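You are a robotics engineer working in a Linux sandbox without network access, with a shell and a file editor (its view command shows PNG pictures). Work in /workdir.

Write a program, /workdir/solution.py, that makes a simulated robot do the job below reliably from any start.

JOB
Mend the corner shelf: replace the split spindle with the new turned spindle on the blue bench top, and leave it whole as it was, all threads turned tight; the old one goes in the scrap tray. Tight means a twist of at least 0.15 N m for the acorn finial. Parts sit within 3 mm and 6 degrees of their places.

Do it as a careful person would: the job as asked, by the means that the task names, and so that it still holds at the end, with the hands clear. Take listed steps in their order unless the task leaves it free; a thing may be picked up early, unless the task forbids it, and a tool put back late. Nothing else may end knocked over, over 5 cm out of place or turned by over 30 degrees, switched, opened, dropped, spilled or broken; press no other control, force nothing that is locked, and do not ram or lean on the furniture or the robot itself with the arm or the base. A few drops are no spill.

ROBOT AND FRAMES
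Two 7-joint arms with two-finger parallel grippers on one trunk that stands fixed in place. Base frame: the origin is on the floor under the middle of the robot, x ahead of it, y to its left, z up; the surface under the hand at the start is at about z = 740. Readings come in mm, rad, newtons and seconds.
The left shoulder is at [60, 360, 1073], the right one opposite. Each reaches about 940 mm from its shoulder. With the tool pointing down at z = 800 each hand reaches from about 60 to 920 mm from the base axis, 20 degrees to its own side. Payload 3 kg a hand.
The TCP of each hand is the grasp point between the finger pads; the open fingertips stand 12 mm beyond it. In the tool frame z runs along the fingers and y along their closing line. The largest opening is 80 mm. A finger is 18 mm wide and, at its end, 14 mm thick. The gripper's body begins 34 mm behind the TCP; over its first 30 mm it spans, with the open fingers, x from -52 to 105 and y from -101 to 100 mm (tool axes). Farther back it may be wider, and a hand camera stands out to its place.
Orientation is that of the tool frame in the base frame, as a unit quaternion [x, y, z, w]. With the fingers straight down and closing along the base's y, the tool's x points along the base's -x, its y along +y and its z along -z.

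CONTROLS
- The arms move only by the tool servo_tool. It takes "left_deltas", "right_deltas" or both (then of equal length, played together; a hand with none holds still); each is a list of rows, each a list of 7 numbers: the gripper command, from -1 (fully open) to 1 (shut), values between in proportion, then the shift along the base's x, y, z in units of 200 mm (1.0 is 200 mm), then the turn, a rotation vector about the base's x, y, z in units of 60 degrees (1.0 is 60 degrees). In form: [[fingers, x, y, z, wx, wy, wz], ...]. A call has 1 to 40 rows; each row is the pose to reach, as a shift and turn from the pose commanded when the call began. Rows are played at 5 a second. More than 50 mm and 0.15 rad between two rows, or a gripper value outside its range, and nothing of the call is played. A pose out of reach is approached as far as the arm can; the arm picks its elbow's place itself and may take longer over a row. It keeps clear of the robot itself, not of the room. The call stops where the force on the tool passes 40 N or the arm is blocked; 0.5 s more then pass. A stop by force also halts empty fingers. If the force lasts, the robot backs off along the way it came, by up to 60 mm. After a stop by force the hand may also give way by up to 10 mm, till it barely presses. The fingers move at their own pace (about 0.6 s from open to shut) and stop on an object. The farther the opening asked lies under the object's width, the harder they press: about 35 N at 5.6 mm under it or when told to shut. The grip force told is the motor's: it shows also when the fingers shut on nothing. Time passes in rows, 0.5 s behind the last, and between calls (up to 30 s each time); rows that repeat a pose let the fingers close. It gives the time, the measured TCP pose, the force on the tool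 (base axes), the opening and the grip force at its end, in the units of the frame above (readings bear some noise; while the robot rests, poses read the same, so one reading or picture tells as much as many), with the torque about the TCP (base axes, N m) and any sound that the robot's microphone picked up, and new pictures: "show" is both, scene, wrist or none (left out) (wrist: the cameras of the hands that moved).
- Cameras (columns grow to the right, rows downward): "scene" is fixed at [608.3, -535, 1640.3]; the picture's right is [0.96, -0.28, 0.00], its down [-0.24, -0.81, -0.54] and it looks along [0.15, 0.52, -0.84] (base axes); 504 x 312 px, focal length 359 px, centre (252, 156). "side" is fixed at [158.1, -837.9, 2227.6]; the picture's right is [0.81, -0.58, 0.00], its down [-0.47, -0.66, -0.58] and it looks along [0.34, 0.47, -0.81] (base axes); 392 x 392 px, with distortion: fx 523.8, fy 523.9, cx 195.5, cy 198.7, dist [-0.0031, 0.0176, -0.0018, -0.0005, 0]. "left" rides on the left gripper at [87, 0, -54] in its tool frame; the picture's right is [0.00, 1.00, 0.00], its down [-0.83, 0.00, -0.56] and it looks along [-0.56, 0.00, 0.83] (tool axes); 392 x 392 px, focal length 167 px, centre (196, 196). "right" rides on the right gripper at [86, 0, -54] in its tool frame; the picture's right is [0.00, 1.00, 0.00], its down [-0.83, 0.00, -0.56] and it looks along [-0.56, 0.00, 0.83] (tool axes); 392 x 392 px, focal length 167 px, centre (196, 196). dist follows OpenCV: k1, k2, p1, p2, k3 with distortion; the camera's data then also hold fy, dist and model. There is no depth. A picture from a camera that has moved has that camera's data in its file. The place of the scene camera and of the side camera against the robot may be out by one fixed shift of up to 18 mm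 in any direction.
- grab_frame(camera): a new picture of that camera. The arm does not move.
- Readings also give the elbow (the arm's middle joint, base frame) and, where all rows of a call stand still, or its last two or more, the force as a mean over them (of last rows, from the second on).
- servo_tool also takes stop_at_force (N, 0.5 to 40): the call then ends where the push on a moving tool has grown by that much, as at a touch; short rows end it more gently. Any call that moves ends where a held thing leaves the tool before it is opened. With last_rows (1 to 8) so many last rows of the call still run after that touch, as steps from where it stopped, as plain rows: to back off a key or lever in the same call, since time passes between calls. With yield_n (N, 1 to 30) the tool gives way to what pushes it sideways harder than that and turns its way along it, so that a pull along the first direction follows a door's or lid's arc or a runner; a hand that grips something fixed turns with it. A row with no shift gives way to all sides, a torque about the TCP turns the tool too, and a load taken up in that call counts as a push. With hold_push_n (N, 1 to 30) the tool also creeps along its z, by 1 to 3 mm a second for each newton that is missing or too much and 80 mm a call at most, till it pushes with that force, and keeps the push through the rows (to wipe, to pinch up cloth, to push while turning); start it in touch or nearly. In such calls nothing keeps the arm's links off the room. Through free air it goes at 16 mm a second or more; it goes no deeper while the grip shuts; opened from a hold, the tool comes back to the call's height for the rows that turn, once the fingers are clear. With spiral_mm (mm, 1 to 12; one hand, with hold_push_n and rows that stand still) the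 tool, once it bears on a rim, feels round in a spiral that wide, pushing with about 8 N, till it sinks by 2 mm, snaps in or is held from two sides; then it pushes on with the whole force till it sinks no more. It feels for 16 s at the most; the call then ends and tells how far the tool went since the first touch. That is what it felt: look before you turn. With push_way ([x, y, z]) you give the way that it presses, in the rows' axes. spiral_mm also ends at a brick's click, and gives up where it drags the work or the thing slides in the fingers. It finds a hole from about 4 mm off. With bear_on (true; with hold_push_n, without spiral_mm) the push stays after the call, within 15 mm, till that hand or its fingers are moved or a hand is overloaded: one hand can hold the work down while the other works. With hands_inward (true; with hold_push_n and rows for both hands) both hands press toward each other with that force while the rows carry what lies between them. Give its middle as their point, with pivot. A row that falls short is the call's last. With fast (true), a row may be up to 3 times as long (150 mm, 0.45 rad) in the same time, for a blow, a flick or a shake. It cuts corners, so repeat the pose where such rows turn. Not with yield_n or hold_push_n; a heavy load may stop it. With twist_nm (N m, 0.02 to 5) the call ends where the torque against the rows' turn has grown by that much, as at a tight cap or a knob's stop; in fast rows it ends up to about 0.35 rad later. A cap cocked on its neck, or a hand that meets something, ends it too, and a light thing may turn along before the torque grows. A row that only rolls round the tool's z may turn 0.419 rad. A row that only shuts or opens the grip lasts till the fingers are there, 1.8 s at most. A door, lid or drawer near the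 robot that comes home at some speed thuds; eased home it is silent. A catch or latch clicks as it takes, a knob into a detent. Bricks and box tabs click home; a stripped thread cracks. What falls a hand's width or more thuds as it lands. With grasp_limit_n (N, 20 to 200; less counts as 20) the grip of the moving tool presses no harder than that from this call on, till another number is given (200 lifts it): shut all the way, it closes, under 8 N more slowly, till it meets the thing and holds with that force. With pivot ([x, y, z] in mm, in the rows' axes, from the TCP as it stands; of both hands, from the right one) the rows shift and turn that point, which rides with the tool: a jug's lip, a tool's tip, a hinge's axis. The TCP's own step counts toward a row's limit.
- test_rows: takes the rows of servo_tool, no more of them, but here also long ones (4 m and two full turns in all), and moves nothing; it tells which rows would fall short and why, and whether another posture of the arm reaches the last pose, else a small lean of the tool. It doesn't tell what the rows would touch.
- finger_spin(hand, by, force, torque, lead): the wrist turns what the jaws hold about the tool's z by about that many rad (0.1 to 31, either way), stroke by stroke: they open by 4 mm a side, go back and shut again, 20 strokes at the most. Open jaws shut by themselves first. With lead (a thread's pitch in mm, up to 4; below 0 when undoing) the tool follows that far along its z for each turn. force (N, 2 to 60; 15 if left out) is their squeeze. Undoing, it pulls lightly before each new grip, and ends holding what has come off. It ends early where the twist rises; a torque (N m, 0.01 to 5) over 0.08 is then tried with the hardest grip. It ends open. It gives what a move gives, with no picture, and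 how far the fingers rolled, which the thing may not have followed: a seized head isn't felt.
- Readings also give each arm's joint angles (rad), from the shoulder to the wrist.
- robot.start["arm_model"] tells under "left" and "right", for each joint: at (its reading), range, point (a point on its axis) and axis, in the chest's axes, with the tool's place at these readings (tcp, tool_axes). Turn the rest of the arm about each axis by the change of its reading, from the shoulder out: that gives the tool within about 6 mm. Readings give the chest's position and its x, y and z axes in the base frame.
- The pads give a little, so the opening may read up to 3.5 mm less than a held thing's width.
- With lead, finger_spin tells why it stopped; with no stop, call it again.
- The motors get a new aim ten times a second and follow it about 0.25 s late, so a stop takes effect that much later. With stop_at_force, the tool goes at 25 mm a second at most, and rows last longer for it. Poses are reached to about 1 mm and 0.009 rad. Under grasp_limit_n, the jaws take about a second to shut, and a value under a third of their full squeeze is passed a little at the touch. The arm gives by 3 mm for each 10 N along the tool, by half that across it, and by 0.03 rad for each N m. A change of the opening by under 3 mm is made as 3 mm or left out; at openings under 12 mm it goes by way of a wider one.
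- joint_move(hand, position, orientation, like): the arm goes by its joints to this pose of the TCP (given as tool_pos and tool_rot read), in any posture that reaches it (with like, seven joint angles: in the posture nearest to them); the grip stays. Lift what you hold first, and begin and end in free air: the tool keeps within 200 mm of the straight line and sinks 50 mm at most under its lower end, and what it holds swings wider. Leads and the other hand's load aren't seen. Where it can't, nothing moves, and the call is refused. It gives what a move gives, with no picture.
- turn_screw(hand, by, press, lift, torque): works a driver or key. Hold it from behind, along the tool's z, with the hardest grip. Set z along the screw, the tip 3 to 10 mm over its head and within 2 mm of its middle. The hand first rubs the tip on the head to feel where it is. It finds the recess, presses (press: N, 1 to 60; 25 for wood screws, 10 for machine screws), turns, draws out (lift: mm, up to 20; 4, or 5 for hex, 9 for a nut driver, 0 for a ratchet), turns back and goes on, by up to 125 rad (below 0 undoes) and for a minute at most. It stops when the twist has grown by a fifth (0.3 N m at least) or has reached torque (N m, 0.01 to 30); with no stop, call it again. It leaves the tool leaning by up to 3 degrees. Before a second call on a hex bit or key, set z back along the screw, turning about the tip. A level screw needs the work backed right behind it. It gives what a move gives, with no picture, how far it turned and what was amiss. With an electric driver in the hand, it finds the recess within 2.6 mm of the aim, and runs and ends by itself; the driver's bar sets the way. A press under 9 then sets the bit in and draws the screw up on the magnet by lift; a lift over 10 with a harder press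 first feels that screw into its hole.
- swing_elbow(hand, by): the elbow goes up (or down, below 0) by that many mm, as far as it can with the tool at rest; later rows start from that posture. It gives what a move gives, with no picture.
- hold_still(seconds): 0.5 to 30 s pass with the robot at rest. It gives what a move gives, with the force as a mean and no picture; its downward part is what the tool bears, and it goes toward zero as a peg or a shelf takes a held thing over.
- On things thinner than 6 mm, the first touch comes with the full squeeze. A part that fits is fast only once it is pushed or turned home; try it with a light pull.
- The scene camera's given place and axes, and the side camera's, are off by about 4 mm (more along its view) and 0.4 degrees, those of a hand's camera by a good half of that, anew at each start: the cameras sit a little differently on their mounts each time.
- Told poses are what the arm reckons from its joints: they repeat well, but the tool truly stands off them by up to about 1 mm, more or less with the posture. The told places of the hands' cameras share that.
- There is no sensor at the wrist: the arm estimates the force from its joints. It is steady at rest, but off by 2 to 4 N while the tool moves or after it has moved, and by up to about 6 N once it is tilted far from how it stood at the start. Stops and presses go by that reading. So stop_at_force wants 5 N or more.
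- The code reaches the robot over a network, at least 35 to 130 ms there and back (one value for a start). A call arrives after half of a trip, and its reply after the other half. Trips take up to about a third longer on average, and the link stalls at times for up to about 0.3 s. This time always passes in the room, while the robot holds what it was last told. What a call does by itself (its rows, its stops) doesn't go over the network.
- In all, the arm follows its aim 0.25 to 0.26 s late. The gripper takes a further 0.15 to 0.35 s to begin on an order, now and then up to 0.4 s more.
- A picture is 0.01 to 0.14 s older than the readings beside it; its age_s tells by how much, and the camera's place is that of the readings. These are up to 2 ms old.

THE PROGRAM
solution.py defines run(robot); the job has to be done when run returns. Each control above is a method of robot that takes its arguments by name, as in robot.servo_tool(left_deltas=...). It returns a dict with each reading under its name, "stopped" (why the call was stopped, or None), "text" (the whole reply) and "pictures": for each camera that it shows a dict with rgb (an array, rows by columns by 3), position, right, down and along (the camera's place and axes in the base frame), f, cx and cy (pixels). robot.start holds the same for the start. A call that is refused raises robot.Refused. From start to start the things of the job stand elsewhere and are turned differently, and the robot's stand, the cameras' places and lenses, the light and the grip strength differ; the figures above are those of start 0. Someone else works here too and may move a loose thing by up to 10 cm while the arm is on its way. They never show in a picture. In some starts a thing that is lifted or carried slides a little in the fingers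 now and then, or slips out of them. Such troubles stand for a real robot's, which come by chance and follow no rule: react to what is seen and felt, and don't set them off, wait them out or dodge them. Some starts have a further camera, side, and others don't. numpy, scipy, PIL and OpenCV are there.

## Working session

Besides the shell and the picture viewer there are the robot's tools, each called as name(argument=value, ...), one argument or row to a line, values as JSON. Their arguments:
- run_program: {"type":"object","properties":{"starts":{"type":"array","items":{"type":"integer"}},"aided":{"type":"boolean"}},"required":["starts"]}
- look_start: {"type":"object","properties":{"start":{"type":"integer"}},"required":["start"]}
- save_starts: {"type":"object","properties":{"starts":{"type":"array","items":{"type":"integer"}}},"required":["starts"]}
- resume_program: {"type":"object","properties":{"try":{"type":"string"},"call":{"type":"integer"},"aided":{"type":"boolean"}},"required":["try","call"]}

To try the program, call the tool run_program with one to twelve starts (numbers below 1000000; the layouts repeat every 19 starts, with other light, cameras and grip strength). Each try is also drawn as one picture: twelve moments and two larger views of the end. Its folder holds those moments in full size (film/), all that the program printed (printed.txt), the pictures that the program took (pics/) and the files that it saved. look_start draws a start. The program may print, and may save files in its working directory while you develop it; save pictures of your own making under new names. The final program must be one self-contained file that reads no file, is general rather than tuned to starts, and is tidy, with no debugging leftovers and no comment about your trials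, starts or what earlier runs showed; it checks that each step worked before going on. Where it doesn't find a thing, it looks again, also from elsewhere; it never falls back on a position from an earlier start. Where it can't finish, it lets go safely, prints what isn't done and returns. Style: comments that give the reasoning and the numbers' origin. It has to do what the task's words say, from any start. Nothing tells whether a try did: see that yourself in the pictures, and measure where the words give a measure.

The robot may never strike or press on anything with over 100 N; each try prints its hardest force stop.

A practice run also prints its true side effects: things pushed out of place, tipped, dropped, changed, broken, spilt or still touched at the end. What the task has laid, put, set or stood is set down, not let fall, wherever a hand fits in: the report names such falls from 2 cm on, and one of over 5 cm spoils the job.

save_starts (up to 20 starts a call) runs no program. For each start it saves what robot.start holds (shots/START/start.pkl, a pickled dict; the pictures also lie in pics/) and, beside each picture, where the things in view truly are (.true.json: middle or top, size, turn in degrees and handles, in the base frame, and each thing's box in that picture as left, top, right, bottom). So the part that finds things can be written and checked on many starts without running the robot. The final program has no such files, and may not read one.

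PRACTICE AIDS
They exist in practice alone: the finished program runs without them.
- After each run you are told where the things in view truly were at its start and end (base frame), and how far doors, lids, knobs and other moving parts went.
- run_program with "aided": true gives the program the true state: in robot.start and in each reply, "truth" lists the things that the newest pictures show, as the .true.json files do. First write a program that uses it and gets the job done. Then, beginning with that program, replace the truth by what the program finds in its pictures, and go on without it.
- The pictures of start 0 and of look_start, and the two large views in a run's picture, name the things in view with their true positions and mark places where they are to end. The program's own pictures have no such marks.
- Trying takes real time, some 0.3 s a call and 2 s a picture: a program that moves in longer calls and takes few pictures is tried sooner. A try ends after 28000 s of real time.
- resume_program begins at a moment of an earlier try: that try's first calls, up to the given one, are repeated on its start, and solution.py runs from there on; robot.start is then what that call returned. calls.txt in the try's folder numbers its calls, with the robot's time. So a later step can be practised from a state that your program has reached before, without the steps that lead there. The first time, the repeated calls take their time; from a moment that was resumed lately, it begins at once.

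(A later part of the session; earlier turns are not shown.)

```bash
cd /workdir; cat src/d_job.py | sed -n 1,420p
```

```text
# ------------------------------------------------------------------- the job
YAWS = np.radians(np.arange(0, 360, 10))
TIPPING = -0.82             # the lean at which the back of the hand all but touches the bench
STOOPING = 0.55             # the lean at which its camera does
LAYING = -0.61              # the lean at which its back clears the tray's rim
TIGHT = 0.15                # N m, as the job asks
CELL = 5.0
XS, YS = np.arange(150, 1100, CELL), np.arange(-900, 600, CELL)
# Spots to look at that between them show all the bench in reach.
OUTLOOKS = list(np.array([(620, -150), (620, 200), (500, -480), (400, -150), (780, -400)]))
SCRAP, SLIDE_BACK = "put the split spindle in the tray", "leave the shelf where it stood"


def on_chart(cells, points):
    indices = [(points[..., 0] - XS[0]) / CELL, (points[..., 1] - YS[0]) / CELL]
    return map_coordinates(cells, indices, order=0, mode="nearest")


def largest_patch(cells):
    _, labels = cv2.connectedComponents(cells.astype(np.uint8), connectivity=4)
    return (labels == np.bincount(labels[cells > 0], minlength=1).argmax()).astype(np.uint8)


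def outline_of(cells, gap):
    return spaced(cv2.convexHull(np.argwhere(cells))[:, 0] * CELL + [XS[0], YS[0]], gap)[0]


def distance(points, spots):
    """The least distance in plan."""
    return cKDTree(points[:, :2]).query(spots)[0].min()


def low_hold(part, spine, along, yaw, lean):
    """A hold on a fallen part, with the fingers' lowest corner 2 mm over what it lies on."""
    _, width, height, rounding = part.core
    depth = rounding + width * abs(spine[2, 1]) + height * abs(spine[2, 2])
    corner = 12 * np.cos(lean) + 9 * abs(np.sin(lean))      # a finger ends 12 mm past the TCP and is 18 mm wide
    return raised(tool_pose(moved(spine, (along, 0, 0)), yaw, lean), corner + 2 - depth)


def holds(part, frame):
    """The holds to carry a part that stands at frame, or else to bring it a step nearer to standing.

    A lying part is taken by its neck with the hand leaning far back; leaning forward then stands it on
    its foot. A rail that was stood on end so is taken again from its top side and laid down the same way.
    """
    spine = frame @ part.spine
    if not isinstance(part, Rail):
        if frame[2, 2] > 0.9:
            return [tool_pose(moved(frame, (0, 0, part.hold)), yaw) for yaw in YAWS]
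    elif frame[2, 2] > 0.9:         # 6 mm off its middle, the camera sees a stud hole
        return [frame @ pose(yaw=yaw) @ tool_pose((-6, 0, part.hold), 0) for yaw in (0, np.pi)]
    elif spine[2, 0] > 0.9:
        return [spine @ low_hold(part, pose(), part.neck, 0, TIPPING)]
    return [low_hold(part, spine, part.neck, heading(spine[:, 0]), TIPPING)]


def makeshift_holds(part):
    """Any holds that get a part out of a tight spot."""
    spine = part.pose @ part.spine
    yaws = [heading(spine[:, 0]) + yaw for yaw in YAWS
            if abs(np.cos(yaw)) > 0.9 or abs(spine[2, 0]) > 0.7 or isinstance(part, Finial)]
    stations = np.linspace(-1, 1, part.neck // 4 | 1) * part.neck * 1.35
    grips = list(itertools.product(stations, yaws))
    if isinstance(part, Spindle):
        grips += [(0, heading(spine[:, 0]) + yaw) for yaw in (-np.pi / 2, np.pi / 2)]
    return [low_hold(part, spine, *grip, lean) for grip in grips for lean in (0, -0.4, 0.4, -0.75)]


def opening_for(part, tool):
    """A part that is taken by its ends needs the fingers wider apart."""
    across = abs(tool[:3, 1] @ (part.pose @ part.spine)[:3, 0])
    return min(80, max(part.width + PLAY, (across > 0.5) * 2 * (part.core[0] * across + part.core[3] + 8)))


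class Job:
    def __init__(self, robot):
        self.robot, self.hand, self.idle = robot, Hand(robot, "right"), Hand(robot, "left")
        self.shelf, self.block = Thing("shelf", BOARD, BOARD_FACE), Thing("block", BLOCK, BLOCK_FACE)
        self.tray = Thing("tray", TRAY)
        self.spindles = [Spindle("spindle", SPINDLE, self.shelf, pose(*xy, BOARD_TOP - TENON)) for xy in SOCKETS]
        self.new, self.old = Spindle("new spindle", SPINDLE, self.block, BLOCK_HOLES[0]), None
        self.new.fitted = False
        self.rails = [Rail("lower rail", LOWER_RAIL, self.shelf, pose(SPAN / 2, 0, RAIL_SEAT), RAIL_FACE),
                      Rail("upper rail", UPPER_RAIL, self.shelf, pose(0, SPAN / 2, RAIL_SEAT, np.pi / 2), RAIL_FACE)]
        self.finials = [Finial(f"{name} finial", FINIAL, self.shelf, pose(*xy, RAIL_TOP))
                        for name, xy in zip(("first", "corner", "third"), POSTS)]
        self.things = [self.shelf, self.block, self.tray, self.new] + self.spindles + self.rails + self.finials
        self.bare = np.full((len(XS), len(YS)), -1)     # 1 for bare bench, 0 for anything else, -1 where unseen
        self.room = np.zeros(self.bare.shape)           # how far it is to anything but bare bench
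        self.leaflet = self.rim = NO_POINTS
        self.blocked = []                               # poses that the hand couldn't get down to
        self.dragged = np.zeros(2)

    # ---- knowing where things are
    def scene(self, root):
        """The pieces of a thing and its parts, in its own frame, and all other pieces in the room's."""
        body = root.shape + [piece for t in self.things if t.base is root for piece in placed(t.shape, t.place)]
        others = [t for t in self.things if root not in (t, t.root)]
        held = pieces_of(t for t in others if t.base is self.hand)
        return body, pieces_of(t for t in others if t.base is not self.hand) + [(HIDDEN, points) for _, points in held]

    def obstacles(self, but=()):
        standing = [t for t in self.things if t.base is not self.hand and t not in but]
        return np.vstack([bulk(standing), self.leaflet, self.rim])

    def look_from(self, tool):
        """A picture from that pose, or from as near to it as the arm's reach and the leaflet allow."""
        tool = self.hand.nearest(tool)
        sheet = self.leaflet[self.leaflet[:, 2] > tool[2, 3]]
        for _ in range(20):
            if distance(sheet, [tool[:2, 3]]) < 125:
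                tool = self.hand.nearest(pose(-10) @ tool)
        with suppress(NoRoom):
            self.travel(self.aloft(tool))
        return self.hand.look()

    def look_down(self, spot, height, turn=0.0):
        """A picture with a spot of the bench near its middle; the camera sits 87 mm back, 54 mm up and looks ahead."""
        yaw = heading(spot - self.hand.shoulder[:2]) + turn
        return self.look_from(pose(*spot, BENCH, yaw) @ tool_pose((87 - 0.55 * (height + 54), 0, height), 0))

    def seek(self, thing):
        """Look for the shelf, the block or the tray from high up: where it last was, then all over the bench."""
        body, others = self.scene(thing)
        spots = [] if thing.place is None else [middle(placed(body, thing.place))]
        for turn, spot in itertools.product((0, 0.8), spots + OUTLOOKS):
            for _ in range(2):          # a find at the picture's side is checked in the middle of another
                picture = self.look_down(spot, 400, turn)
                place, match = search(body, picture, spot, others)
                if match < PLAUSIBLE:
                    break
                aimed, spot = spot, middle(placed(body, place))
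                if np.linalg.norm(spot - aimed) < 80:
                    thing.place = place
                    return picture
        raise Failed(f"the {thing.name} can't be found")

    def ground(self):
        """A function that gives the least height for points: the bench's, the board's or, past the rim, sky-high."""
        heights = np.full(self.bare.shape, 1e4)
        for points, height in ((self.rim, BENCH), (moved(self.shelf.pose, BOARD_FACE), BENCH + BOARD_TOP)):
            cells = np.round((points[:, 1::-1] - [YS[0], XS[0]]) / CELL).astype(np.int32)
            cv2.fillConvexPoly(heights, cv2.convexHull(cells), height)
        return partial(on_chart, cv2.erode(heights, np.ones((3, 3), np.uint8)))

    def look_round(self, spot, height):
        """Pictures of a spot from four sides. What falls may shift other things, so those near it are placed afresh."""
        turns = np.radians([-90, 0, 90, 180])[::1 if self.hand.polar(self.hand.pose)[3] < 0 else -1]
        pictures = [self.look_down(spot, height, turn) for turn in turns]
        for thing in self.things:
            if not thing.base and not thing.lost and np.linalg.norm(middle(pieces_of([thing])) - spot) < 250:
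                body, others = self.scene(thing)
                place, match = fit(body, thing.pose, pictures, others)
                if match > SURE:
                    thing.place = place
        for picture in pictures:
            self.chart(picture)
        return pictures

    def find(self, part):
        """Hunt for a part: closely round where it last was, then from high up, then all over the bench."""
        part.lose("is lost")
        self.hand.go(self.aloft(self.hand.pose), 25)
        self.hand.fingers(80)
        berths = [(self.shelf, part.seat)] + [(self.block, hole) for hole in BLOCK_HOLES if isinstance(part, Spindle)]
        last = (part.pose @ part.spine)[:2, 3]
        for spot, height in [(last, 150)] + [(spot, 330) for spot in [last] + OUTLOOKS]:
            place = part.pose
            for _ in range(3):
                pictures = self.look_round(spot, height)
                likely = [place] + [base.pose @ berth for base, berth in berths]
                place, match = hunt(part, pictures, spot, height, self.scene(part)[1], self.ground(), likely)
                if match < PLAUSIBLE:
                    break
                aimed, spot = spot, (place @ part.spine)[:2, 3]
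                if height == 150 and np.linalg.norm(spot - aimed) < 70:
                    part.place, part.lost = place, False
                    for base, berth in berths:      # it may have dropped straight back in
                        off = inv(base.pose @ berth) @ place
                        if np.linalg.norm(off[:3, 3] * [1, 1, 0.3]) < 3 and off[2, 2] > 0.995:
                            part.base, part.place = base, berth if off[2, 3] < 2 else berth @ off
                    return
                height = 150
        raise Failed(f"the {part.name} can't be found")

    def chart(self, picture):
        """Note where the picture shows bare bench, and so where its rim, 35 mm high, runs.

        What known things cover counts as bare till it is seen: they are kept track of.
        """
        known = cv2.dilate(picture.draw(pieces_of(self.things)), np.ones((9, 9), np.uint8))
        covered = picture.from_above(known, XS, YS, BENCH) > 0
        bench = picture.from_above(cv2.medianBlur(picture.bench, 5), XS, YS, BENCH, unseen=-100)
        self.bare[covered & (self.bare < 0)] = 1
        self.bare = np.where(covered | (bench < 0), self.bare, bench > 0.5)
        top = largest_patch(self.bare > 0)      # the floor beyond the rim has the same colour
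        self.room = CELL * cv2.distanceTransform(top, cv2.DIST_L2, 5)
        self.rim = np.array([(x, y, BENCH + z) for x, y in outline_of(top, 10) for z in (15, 35)])

    def survey(self):
        self.idle.retire()
        pictures = [self.seek(thing) for thing in (self.shelf, self.tray, self.block)]
        for picture in pictures + [self.look_down(np.array([440, -440]), 400)]:
            self.chart(picture)
        # All else on the bench is the leaflet behind the work, 270 mm high and leaning back by 20 degrees.
        strange = (self.bare == 0) & (self.ground()(np.dstack(np.meshgrid(XS, YS, indexing="ij"))) == BENCH)
        strange = cv2.morphologyEx(strange.astype(np.uint8), cv2.MORPH_OPEN, np.ones((7, 7), np.uint8))
        if strange.any():
            foot = outline_of(largest_patch(strange), 15)
            self.leaflet = np.array([(x + 0.36 * z, y, BENCH + z) for x, y in foot for z in range(0, 280, 20)])

    def measure_shelf(self, calibrate=False):
        """Look at both rows from both sides. Such views can also show where the camera truly sits on the hand."""
        hand = self.hand
        views = [((SPAN / 2, 30, 152), -np.pi / 2), ((30, SPAN / 2, 152), np.pi),
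                 ((SPAN / 2, 10, 170), np.pi / 2), ((10, SPAN / 2, 170), 0)]
        views = sorted((self.shelf.pose @ tool_pose(*view) for view in views), key=lambda view: hand.polar(view)[3],
                       reverse=bool(hand.polar(hand.pose)[3] > 0))
        self.put_away()
        hand.go(self.aloft(hand.pose), 25)
        hand.fingers(80)
        pictures = [self.look_from(view) for view in views]
        body, others = self.scene(self.shelf)
        mount = hand.mount.copy()
        place, match = fit(body, self.shelf.pose, pictures, others, calibrate=calibrate)
        if match < (0.65 if calibrate else 0.5):    # later on, a loose rail may lie on it
            hand.mount[:] = mount
            self.seek(self.shelf)
            raise Failed("the views of the shelf don't agree")
        self.shelf.place = place
        return pictures

    def find_split(self):
        self.make_room()
        pictures = self.measure_shelf(calibrate=True)
        above = pieces_of(self.rails + self.finials)
        marks = [max(blemish(picture, spindle.pose, above) for picture in pictures) for spindle in self.spindles]
        if max(marks) <= 2 * sorted(marks)[-2]:
            raise Failed("no spindle stands out as split")
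        self.old = self.spindles.pop(np.argmax(marks))
        self.old.name, self.new.seat = "split spindle", self.old.seat
        self.spindles.append(self.new)

    def check_load(self, picture):
        """Measure how the load sits in the fingers, as it may have slid; gives the match."""
        hand, part = self.hand, self.hand.load
        others = self.scene(part)[1]
        x, _, z, _ = (part.place @ part.spine)[:, 0]
        axes = hand.pose @ pose(pitch=np.arctan2(x, z))     # z along the part, y from pad to pad
        rail = isinstance(part, Rail)
        freedom = np.array([2, 1, 2, 0.005, 0.05, 0] if rail else [0.3, 1, 2, 0, 0.015, 0])
        found, match = fit(part.shape, part.pose, [picture], others, freedom / 2, axes, reaches=(4, 4, 3, 2.5))
        if match < 0.8:
            for along, down in itertools.product((-4, 0, 4) if rail else [0], range(-4, 13, 2)):
                start = raised(axes @ pose(z=along) @ inv(axes) @ part.pose, -down)
                other, better = fit(part.shape, start, [picture], others, freedom, axes)
                better -= 0.02 * gap(other @ part.spine, part.pose @ part.spine)    # a slide needs good evidence
                if better > match:
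                    found, match = other, better
        if match > 0.55:
            part.place = inv(hand.pose) @ found
        return match

    # ---- getting about
    def aloft(self, tool):
        """The pose, raised till the fingertips, the camera and the load pass 12 mm over everything."""
        low, load = [(0, 0, 12), (97, 0, -45)], self.hand.load
        if load:        # it may yet slide down as far as the fingertips
            low = np.vstack([low, points_of(placed(load.shape, load.place)) + (0, 0, 14)])
        tops = points_of(pieces_of(t for t in self.things if t is not load))[:, 2]
        return raised(tool, max(0, tops.max(initial=BENCH) + 12 - moved(tool, low)[:, 2].min()))

    def route(self, near, far):
        """The poses that a load passes between one near the shelf and one farther off, where it is turned.

        The way avoids the shelf's inner corner, which the hand can't reach into: small parts go
        round the outside of the gallery, rails along their own line.
        """
        def stop(spot):
            reach, bearing, _, _, _ = hand.polar(shelf @ pose(*spot))
            _, begun, z, roll, lean = hand.polar(near)
            return hand.from_polar(reach, bearing, max(z, far[2, 3]), np.clip(roll + begun - bearing, -2.7, 2.7), lean)

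        def cost(spots):
            line = np.vstack([np.linspace(a, b, 40) for a, b in zip([first, *spots], [*spots, last])])
            inside = (line.min(1) > 5 - out) * (1 - ramp(np.linalg.norm(line, axis=1), 170, 220))
            return np.linalg.norm(np.diff(line, axis=0), axis=1) @ (1 + 20 * inside[1:]) + 30 * len(spots)
        hand, shelf, out = self.hand, self.shelf.pose, 0 if isinstance(self.hand.load, Rail) else 20
        first, last = (moved(inv(shelf), tool[:3, 3])[:2] for tool in (near, far))
        spots = {(x, -out)[::way] for x in (-out, SPAN / 2, SPAN + 25) for way in (1, -1)} | {(185, 185)}
        spots = [s for s in sorted(spots) if hand.spare_reach(stop(s)) > 0 and clearance(stop(s), 30, self.leaflet) > 8]
        way = min((way for count in range(4) for way in itertools.permutations(spots, count)), key=cost)
        return [stop(spot) for spot in way] + [hand.within(stop(last), 690)] * bool(twist(near, far) > 0.5)

    def travel(self, target):
        """Go up, across and down."""
        hand = self.hand
        start, end = self.aloft(hand.pose), self.aloft(target)
        hand.go(start, 25)
        if hand.load and gap(start, end) > 30:
            centre = self.shelf.pose @ pose(60, 60)
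            leaving = gap(start, centre) < gap(end, centre)
            for stop in self.route(start, end) if leaving else self.route(end, start)[::-1]:
                hand.go(stop)
        hand.go(end)
        hand.go(target, 25)

    def merit(self, tool, opening, points):
        """Above 0 if the hand can come down to a pose; higher with room round it, reach to spare and a short way."""
        hand = self.hand
        reach = hand.spare_reach(tool)
        if sum(gap(tool, other) < 15 and twist(tool, other) < 0.3 for other in self.blocked) > 1:
            return 0
        near = points[np.linalg.norm(points - tool[:3, 3], axis=1) < 220]
        room = reach > 0 and min(clearance(raised(tool, height), opening, near) for height in (0, 25, 50))
        roll = abs(hand.polar(tool)[3] - hand.polar(hand.pose)[3])
        way = twist(tool, hand.pose) / 2 + roll + min(np.hypot(*(tool - hand.pose)[:2, 3]), 10) / 20
        return (room > 0.4) * (20 + min(room, 10) + min(reach, 24) / 4 - way)

    def best(self, tools, opening=None, part=None):
        """The pose of most merit, with the fingers that far open, or as far as the part needs."""
        tools = [self.hand.from_polar(*self.hand.polar(tool)) for tool in tools]    # this levels the jaws
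        points = self.obstacles()
        merits = [self.merit(tool, opening or opening_for(part, tool), points) for tool in tools]
        if not any(merits):
            raise NoRoom("the hand has no room or reach for that")
        return tools[np.argmax(merits)]

    def approach(self, thing, plan, height, marks=()):
        """Come to hover height over plan(), a pose that depends on where the thing is; gives that pose.

        Someone may have moved the thing, so it is looked at from a safe height first, then from close by.
        """
        hand, least = self.hand, 0.55 if thing is self.tray else SURE       # the tray's model is the roughest
        for tries in range(8):
            hover = raised(plan(), height)
            if tries and np.hypot(*(hover - hand.pose)[:2, 3]) < 10 and twist(hover, hand.pose) < 0.2:
                hand.go(hover, 25)
            else:
                self.travel(self.aloft(hover))
            picture, root = hand.look(), thing.root
            body, others = self.scene(root)
            place, match = fit(body, root.pose, [picture], others)
            if isinstance(hand.load, Rail):     # it hides its own row, so the shelf was measured beforehand
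                if match < PLAUSIBLE or gap(place, root.pose) > 5:
                    raise Failed("the shelf isn't where it was")
            elif match >= least:
                root.place = place
                for mark in placed(marks, place):
                    root.place = pinpoint(mark, picture) @ place
            elif least > PLAUSIBLE or not isinstance(root, Part):   # a part just found on the board may show poorly
                (self.find if isinstance(root, Part) else self.seek)(root)
                least = PLAUSIBLE
                continue
            if hand.load:
                self.check_load(picture)
            aim = plan()
            if gap(raised(aim, height), hand.pose) < 5 and twist(aim, hand.pose) < 0.05:
                return aim
        raise Failed(f"the {thing.name} can't be made out")

    def straddle(self, thing, plan):
        """Bring the open fingers down round a thing."""
        hand = self.hand
        target = self.approach(thing, plan, 48)
        hand.fingers(opening_for(thing, target) if isinstance(thing, Part) else Rail.width + PLAY)
        hand.go(raised(target, 48))
        if hand.feel_down(target[2, 3]) > target[2, 3] + 4:
            self.blocked.append(target)
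            raise Failed(f"the fingers met something on their way to the {thing.name}")
        hand.settle(target)

    # ---- taking and putting
    def pick(self, part):
        def plan():
            tools = holds(part, part.pose)
            if isinstance(part, Rail) and part.pose[2, 2] > 0.9:        # the same hold has to reach the shelf
                fittings = holds(part, self.shelf.pose @ part.seat)
                tools = [tool for tool, fitting in zip(tools, fittings) if self.hand.spare_reach(fitting) > 5]
            try:
                return self.best(tools, part=part)
            except NoRoom:
                return self.best(makeshift_holds(part), part=part)
        # A loose rail that is moved along its length at the last moment still gets caught, but in the wrong place.
        least = SURE * (isinstance(part, Rail) and not part.base and not part.lost)
        if part.lost:
            self.find(part)
        try:
            plan()
        except NoRoom:
            self.unblock(part)
        if isinstance(part, Finial) and part.base is self.shelf:
            self.unscrew(part)
        else:
            self.straddle(part, plan)
        self.lift(part, least)

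    def unblock(self, part):
        """Make way to a fallen part: move as few other parts as will do, or slide the shelf off, or else push it."""
        def clear(tool, points):
            return self.merit(tool, opening_for(part, tool), points)
        loose = {t: bulk([t]) for t in self.things if isinstance(t, Part) and t is not part}
        fixed, around = self.obstacles(loose), self.obstacles([*loose, self.shelf])
        tools = [tool for tool in makeshift_holds(part) if clear(tool, around)]
        ways = [[t for t in loose if not clear(tool, loose[t])] for tool in tools if clear(tool, fixed)]
        if ways:
            for blocker in min(ways, key=len):
                self.take_off(blocker)
        elif tools and self.ground()((part.pose @ part.spine)[None, :3, 3]) == BENCH:
            self.make_room(bulk([part]))
        else:
            self.shove(part)
        self.find(part)

    def shove(self, part):
        """Push a fallen part by one end, with the shut fingers 2 mm over the ground, to where it has most room."""
        hand, spine, points = self.hand, part.pose @ part.spine, self.obstacles([part])
        half, floor = moved(inv(spine), bulk([part]))[:, 0].max(), self.ground()(spine[None, :3, 3])[0]
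        pushes = []
```

```bash
cd /workdir; cat src/d_job.py | sed -n 420,801p
```

```text
        pushes = []
        for end, turn, side, way in itertools.product((1, -1), np.radians(range(-40, 41, 10)), (-7, 0, 7), (1, -1)):
            line = pose(*moved(spine, (-end * half, 0, 0))[:2], floor, heading(end * spine[:, 0]) + turn)
            path = [line @ tool_pose((x, side, 14), way * np.pi / 2) for x in range(-24, 60, 16)]
            if all(self.merit(tool, 0, points) for tool in path):
                room = distance(points[points[:, 2] > floor + 5], moved(line, [(56 + half, 0, 0)])[:, :2])
                pushes.append((min(room, 45) - 20 * abs(turn) - abs(side), path))     # a glancing push slips off
        if not pushes:
            raise NoRoom(f"the hand can't get at the {part.name}")
        start, *path = max(pushes, key=lambda push: push[0])[1]
        self.travel(raised(start, 48))
        hand.fingers(0)
        if hand.feel_down(start[2, 3]) < start[2, 3] + 4:
            hand.play([(0, (tool - start)[:3, 3], (0, 0, 0)) for tool in path], stop_at_force=10)
        else:
            self.blocked.append(start)

    def lift(self, part, least):
        """Draw a part straight up, slowly while studs or a socket guide it.

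        The shelf has to stay behind, and the part has to show in the fingers with at least that match.
        """
        hand, shelf = self.hand, self.shelf
        place = inv(shelf.pose) @ part.pose
        hand.take(part)
        hand.go(raised(hand.pose, 12), 5)
        picture = hand.look()
        if gap(place, part.seat) < 10:
            body, others = self.scene(shelf)
            found, match = fit(body, raised(shelf.pose, 3), [picture], others, ANYHOW * [1, 1, 2, 0.2, 0.2, 0.2])
            if match > 0.5 and ((found - shelf.pose) @ place)[2, 3] > 9:    # one view tells height only roughly
                hand.go(raised(hand.pose, -12), 3)
                hand.let_go()
                part.base, part.place = shelf, place
                raise Failed(f"the {part.name} still holds on to the shelf")
        if self.check_load(picture) < least:
            self.set_down(raised(hand.pose, -12))
            raise part.lose("doesn't sit in the fingers as it should")
        hand.go(raised(hand.pose, 20), 8)

    def resting_lean(self):
        """The lean at which to put the load down: upright if the hold allows, else on end or as it lay."""
        hand, part = self.hand, self.hand.load
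        x, y, z, _ = part.place[:, 2]
        if abs(y) < 0.5 and z < -0.55:
            return min(np.arctan2(-x, -z), STOOPING)
        x, _, z, _ = (part.place @ part.spine)[:, 0]
        if isinstance(part, Rail) and z < -0.55:
            return np.arctan2(-x, -z)
        lean = hand.polar(hand.pose)[4]
        ahead, _, up = tool_pose((0, 0, 0), 0, lean)[:3, :3] @ (x, 0, z)
        return np.clip(lean - ahead * up, TIPPING, STOOPING)

    def free_spots(self, lean):
        """Poses of the hand that put its load on bare bench, the best first."""
        hand, part, points = self.hand, self.hand.load, self.obstacles()
        frame = tool_pose((0, 0, 0), 0, lean) @ part.place
        held = points_of(placed(part.shape, frame))
        grid = np.array([spot for spot in itertools.product(XS[::5], YS[::5], YAWS[::3])
                         if 380 < np.hypot(*(hand.shoulder[:2] - spot[:2])) < 690])
        spots, ways = grid[:, :2], np.column_stack([np.cos(grid[:, 2]), np.sin(grid[:, 2])])
        feet = spots[:, None] + ways[:, None] * np.linspace(held[:, 0].min() + 7, held[:, 0].max() - 7, 12)[:, None]
        # Open fingers reach 45 mm out; the palm 107 mm, and it comes down to 46 mm over the bench.
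        spare = np.min([on_chart(self.room, feet).min(1) - 45, cKDTree(points[:, :2]).query(feet)[0].min(1) - 60,
                        cKDTree(points[points[:, 2] > BENCH + 42, :2]).query(spots)[0] - 125], axis=0)
        # The way should be short, but what isn't upright yet may roll or topple, and wants more room.
        way = np.linalg.norm(spots - middle(pieces_of([self.shelf])), axis=1)
        order = np.argsort(way - 20 * np.minimum(spare, 50) * (frame[2, 2] < 0.99), kind="stable")
        return [tool_pose((x, y, BENCH - held[:, 2].min()), yaw, lean) for x, y, yaw in grid[order[spare[order] > 0]]]

    def park(self):
        """Put the load on a spot where it can be taken again, and that a last look shows to be bare."""
        hand, part, points = self.hand, self.hand.load, self.obstacles()

        def easy(tool):
            return hand.spare_reach(tool) > 50 and self.merit(tool, part.width + PLAY, points)
        for _ in range(4):
            lean = self.resting_lean()
            spots = (tool for tool in self.free_spots(lean)
                     if easy(tool) and any(map(easy, holds(part, tool @ part.place))))
            target = self.best(itertools.islice(spots, 8), part.width + PLAY)
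            self.travel(self.aloft(target))
            picture = hand.look()
            self.check_load(picture)
            self.chart(picture)
            if any(np.allclose(target[:2], spot[:2]) for spot in self.free_spots(lean)):
                target = tool_pose(target[:3, 3], yaw_of(target), self.resting_lean())
                foot = points_of(placed(part.shape, target @ part.place))[:, 2].min()
                return self.set_down(raised(target, BENCH - foot))
        raise Failed(f"there is no free spot for the {part.name}")

    def set_down(self, target):
        """Lower the load till it touches, and let go."""
        hand, part = self.hand, self.hand.load
        hand.go(raised(target, 12), 20)
        if hand.feel_down(target[2, 3] - 1.5, 2) > target[2, 3] + 7:
            raise Failed(f"something is in the way of the {part.name}")
        hand.let_go()
        if part.place[2, 2] > 0.9:      # what is nearly upright rocks on to its foot
            part.place = pose(*moved(part.place, (0, 0, part.hold)), yaw_of(part.place))
        part.place = raised(part.place, BENCH - bulk([part])[:, 2].min())

    def insert(self, base, seat, depth):
        """Lower a spindle into its socket, or a rail over its studs and tenons; these guide it for depth mm."""
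        hand, part = self.hand, self.hand.load

        def plan():
            frame = base.pose @ seat
            frames = [frame] if isinstance(part, Rail) else [pose(*frame[:3, 3], yaw) for yaw in YAWS]
            return self.best([f @ inv(part.place) for f in frames], part.width + PLAY)
        for _ in range(2):
            target = self.approach(base, plan, depth + 8, placed(SOCKET * isinstance(part, Spindle), seat))
            hand.settle(raised(target, depth + 8))
            caught = np.inf
            while 3.5 < (height := hand.feel_down(target[2, 3] - 2, 2, tries=1) - target[2, 3]) < caught - 3:
                caught = height         # on a rim, a stud, a tenon or the half lap's shoulder
                hand.wiggle()
            if height <= 3.5:
                hand.let_go()
                part.base, part.place = base, seat
                return
            hand.go(raised(hand.pose, depth + 8 - height), 5)
        raise Failed(f"the {part.name} doesn't go home")

    def put_away(self):
        """A spindle stands only in a hole: one of the block's or, at a pinch, its own socket."""
        part = self.hand.load
        holes = [hole for hole in BLOCK_HOLES if all(t.place is not hole for t in self.things)]
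        if isinstance(part, Spindle) and part.place[2, 2] < -0.55 and holes:
            self.insert(self.block, holes[0], TENON)
        elif isinstance(part, Spindle) and -0.98 < part.place[2, 2] < -0.55:
            self.insert(self.shelf, part.seat, TENON)
        elif part:
            self.park()

    def fetch(self, part):
        """Get a part upright into the hand; a fallen one is put down and taken anew till it is."""
        for _ in range(6):
            if self.hand.load is part and part.place[2, 2] < -0.98 and abs(part.place[0, 3]) < 15:
                return
            self.put_away()
            self.pick(part)
        raise Failed(f"the {part.name} can't be stood up")

    # ---- moving the whole shelf
    def make_room(self, avoid=None):
        """Slide the shelf, as little as will do, to where the hand can work on it; with avoid, 50 mm away from it."""
        def slack(shift):
            posts = moved(self.shelf.pose, [(*xy, 0) for xy in POSTS])[:, :2] + shift
            reaches = np.linalg.norm(posts - self.hand.shoulder[:2], axis=1)
            slacks = [765 - reaches.max(), reaches.min() - 335, distance(sheet, posts) - 118]
            if avoid is not None:
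                slacks.append(distance(avoid, outline + shift) - distance(avoid, outline) - 40)
            return min(slacks)
        # Turning a finial swings the camera round at 107 mm, 150 mm over the bench.
        sheet = self.leaflet[self.leaflet[:, 2] > BENCH + 130]
        outline = moved(self.shelf.pose, BOARD[0][1])[:, :2]
        if slack(np.zeros(2)) >= 0:
            return
        self.put_away()
        others = np.vstack([points_of(self.scene(self.shelf)[1]), self.leaflet])
        berth = min(20, distance(others, outline) - 1)
        for shift in sorted(itertools.product(range(-200, 201, 5), repeat=2), key=np.linalg.norm):
            if slack(shift) >= 10:
                swept = np.vstack([outline + share * np.array(shift) for share in np.linspace(0.2, 1, 5)])
                if distance(others, swept) >= berth and on_chart(self.room, swept).min() > 0:
                    return self.drag(np.array(shift, float))
        self.seek(self.shelf)
        raise Failed("there is no place to slide the shelf to")

    def drag(self, shift):
        """Slide the shelf by a rail, held where the palm and the camera fit between the finials, or else by a post."""
        def plan():
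            tools = [rail.pose @ pose(yaw=yaw) @ tool_pose((28, 0, rail.hold), 0)
                     for rail in self.rails if rail.base is self.shelf for yaw in (0, np.pi)]
            tools = tools or [self.shelf.pose @ tool_pose((*xy, RAIL_SEAT), yaw) for xy in POSTS for yaw in YAWS]
            return self.best([tool for tool in tools if hand.spare_reach(pose(*shift) @ tool) > 0], opening)
        hand, opening = self.hand, Rail.width + PLAY
        self.straddle(self.shelf, plan)
        if not hand.grip(22, Rail.width):
            raise Failed("the shelf isn't between the fingers")
        hand.go(pose(*shift) @ hand.pose, 6)
        self.shelf.place = pose(*shift) @ self.shelf.place
        self.dragged += shift
        hand.fingers(opening)

    def slide_back(self):
        if self.dragged.any():
            self.drag(-self.dragged)

    # ---- taking apart
    def wound(self, frame, way):
        """The hold on a finial that stands at frame, with the wrist wound back for a stroke that way."""
        distance, bearing, z, _, _ = self.hand.polar(raised(frame, Finial.hold))
        return self.hand.from_polar(distance, bearing, z, -way * STROKE / 2, 0)

    def unscrew(self, finial):
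        """Turn a finial up to its stud's tip, 1 mm to the turn; the thread lets go a turn before that."""
        hand = self.hand
        self.straddle(finial, lambda: self.wound(finial.pose, 1))
        hand.roll_to_end(1)
        if not hand.grip(finial.width, finial.width):
            raise finial.lose("isn't between the fingers")
        finial.fitted, rise = False, STROKE / (2 * np.pi)
        count = max(2, round((STUD_TOP - finial.place[2, 3]) / rise))
        for k in range(count):
            hand.stroke(1, 20 if k else 200, keep=k == count - 1)
            finial.place = raised(finial.place, rise)

    def covering(self, part):
        """The parts that hold a part on the shelf, topmost first."""
        stack = self.finials + self.rails[::-1] + [part]
        return [t for t in stack[:stack.index(part)] if t.base is self.shelf and not isinstance(part, Finial)]

    def take_off(self, part):
        for part in self.covering(part) * (part.base is self.shelf) + [part]:
            self.make_room()
            self.fetch(part)
            self.put_away()

    def in_tray(self, picture):
        """Whether the picture shows wood on the tray's floor; a spindle covers 900 square mm."""
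        floor = moved(self.tray.pose, [(x, y, 10) for x in range(-64, 65, 2) for y in range(-44, 45, 2)])
        return 4 * picture.read(picture.wood * ~picture.hidden, picture.project(floor)).sum() > 300

    def lay_in_tray(self):
        """The hand can't lean far in the tray, so the spindle's foot is set on its floor and the rest is laid over."""
        def plan():
            return self.best([pose(*self.tray.pose[:3, 3], yaw) @ tool_pose((x, 0, 33), 0, LAYING)
                              for yaw in YAWS for x in (16, 26)], Spindle.width + PLAY)
        hand = self.hand
        end = self.approach(self.tray, plan, 100)
        length = self.old.place[2, 3]
        foot = pose(*end[:2, 3], BENCH + 6, yaw_of(end)) @ pose(-np.sqrt(length ** 2 - 27 ** 2))
        arc = [foot @ tool_pose((length * np.sin(a), 0, length * np.cos(a)), 0, LAYING)
               for a in np.linspace(-LAYING, np.arccos(27 / length), 8)]
        hand.go(raised(arc[0], 8), 20)
        now = hand.pose
        hand.play([(0, (p - now)[:3, 3], (0, 0, 0)) for p in arc], grasp_limit_n=20, stop_at_force=15)
        hand.let_go()
        hand.go(raised(hand.pose, 100), 25)
        if not self.in_tray(hand.look()):
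            raise self.old.lose("doesn't show in the tray")

    def scrap(self):
        if not (self.old.lost and self.in_tray(self.look_down(self.tray.pose[:2, 3], 250))):
            self.make_room()
            self.fetch(self.old)
            self.lay_in_tray()
        self.things.remove(self.old)

    # ---- putting together
    def unfitted(self):
        return [part for part in self.spindles + self.rails + self.finials if not part.fitted]

    def put_on(self, part):
        for other in self.covering(part):
            self.take_off(other)
        self.make_room()
        if isinstance(part, Rail) and not part.lost:
            self.inspect()
        if part is self.unfitted()[0] and not (isinstance(part, Finial) and part.base is self.shelf):
            self.fetch(part)
        if part is not self.unfitted()[0]:      # others are missing, or had to come off to get at it
            return self.put_away()
        if isinstance(part, Spindle):
            self.insert(self.shelf, part.seat, TENON)
        elif isinstance(part, Rail):
            self.seat_rail(part)
        else:
            self.screw_on(part)
        part.fitted = True

    def seat_rail(self, rail):
        """Put a rail on, then press on it with the fingertips, whose height tells that it is home."""
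        hand = self.hand
        self.insert(self.shelf, rail.seat, STUD_TOP - RAIL_SEAT)
        home = BENCH + RAIL_TOP + 12
        hand.go(raised(hand.pose, 26), 15)
        hand.fingers(0)
        height = hand.feel_down(home - 3, 2) - home
        hand.go(raised(hand.pose, 10), 10)      # the fingers mustn't scrape over it when they open
        if height > 2.5:
            raise rail.lose("doesn't sit down on its posts")

    def screw_on(self, finial):
        def plan():
            seat = self.shelf.pose @ finial.seat
            tool = self.wound(seat, -1)
            return pose(*(seat - tool @ finial.place)[:3, 3]) @ tool
        hand = self.hand
        if finial.base is self.shelf:
            self.straddle(finial, lambda: self.wound(finial.pose, -1))
        else:
            # From any lower, the stud's tip would mirror the finial and be hard to see.
            target = self.approach(self.shelf, plan, 48, placed(STUD, finial.seat))
            hand.go(raised(target, 22), 10)
            hand.settle(raised(target, 22))
            hand.roll_to_end(-1)
            hand.feel_down(target[2, 3] + STUD_TOP - RAIL_TOP - 1.5, 2)
            hand.unload()
            finial.base, finial.place = self.shelf, finial.seat
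            # Six quick strokes stay half a turn short of the seat; the rest is felt for.
            for _ in range(6):
                hand.stroke(-1, 20)
        self.tighten(finial)
        finial.place = finial.seat
        self.check_seated(finial)

    def tighten(self, finial):
        """Turn till the wrist feels 0.2 N m. That reading may be 0.1 N m out, so three nips follow."""
        hand = self.hand
        if not hand.grip(finial.width, finial.width):
            raise finial.lose("isn't on its stud")
        for _ in range(4):
            if hand.call("finger_spin", hand=hand.side, by=12, force=15, torque=0.2, lead=1):
                break
        hand.fingers(finial.width + PLAY)
        if np.mean([hand.nip() for _ in range(3)]) < TIGHT:
            raise Failed(f"the {finial.name} doesn't get tight")

    def check_seated(self, finial):
        """A finial that is tight well over its rail has jammed, and comes off again."""
        picture, others = self.hand.look(), self.scene(finial)[1]
        freedom = np.array([0.5, 0.5, 3, 0, 0, 0])
        finds = [fit(finial.shape, raised(finial.pose, height), [picture], others, freedom) for height in (0, 5)]
        found, match = max(finds, key=lambda find: find[1])
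        height = (found - finial.pose)[2, 3]
        if match > SURE and height > 3:
            finial.place = raised(finial.seat, height)
            self.pick(finial)
            raise Failed(f"the {finial.name} jammed {height:.0f} mm over its seat")

    def inspect(self):
        """See that every fitted part is in its place."""
        pictures = self.measure_shelf()
        for part in (part for part in self.spindles + self.rails + self.finials if part.fitted):
            _, match = fit(part.shape, part.pose, pictures, self.scene(part)[1], ON_BENCH / 8, reaches=(3, 2.5))
            if match < 0.35:        # in a rail's shadow, only half of a spindle's outline may show
                print(part.lose("is missing from the shelf"))

    def steps(self):
        yield "find the shelf, the new spindle and the tray", self.survey
        yield "tell which spindle is split", self.find_split
        while parts := self.covering(self.old):
            yield f"take off the {parts[0].name}", partial(self.take_off, parts[0])
        yield SCRAP, self.scrap
        for _ in range(20):
            if parts := self.unfitted():
                yield f"fit the {parts[0].name}", partial(self.put_on, parts[0])
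                if not self.unfitted():
                    yield "look the shelf over", self.inspect
        yield SLIDE_BACK, self.slide_back

    def attempt(self, what, step):
        """Each step starts from how things stand, so it can simply be tried again."""
        for _ in range(6):
            try:
                if not self.hand.load and not self.hand.opening:
                    self.hand.let_go()
                if abs(self.hand.reading("joint angles")[2]) > 1.2:     # the first and third joints have wound up
                    self.retire()
                step()
                return True
            except (Failed, self.robot.Refused) as trouble:
                print(f"Trying to {what}: {trouble}")
        return False

    def retire(self):
        self.travel(tool_pose((540, -360, 1140), 0))
        self.hand.retire()


def run(robot):
    job = Job(robot)
    failed = next((what for what, step in job.steps() if not job.attempt(what, step)), None)
    job.attempt("put down what the hand holds", job.put_away)
    job.attempt("clear the hand away", job.retire)
    undone = [failed] * bool(failed) + [SCRAP] * (job.old in [None, *job.things])
    undone += [f"fit the {part.name}" for part in [job.new, *job.unfitted()] if not part.fitted]
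    undone += [SLIDE_BACK] * bool(job.dragged.any())
    print("Not done: " + "; ".join(dict.fromkeys(undone)) if undone else "The shelf is mended.")
```

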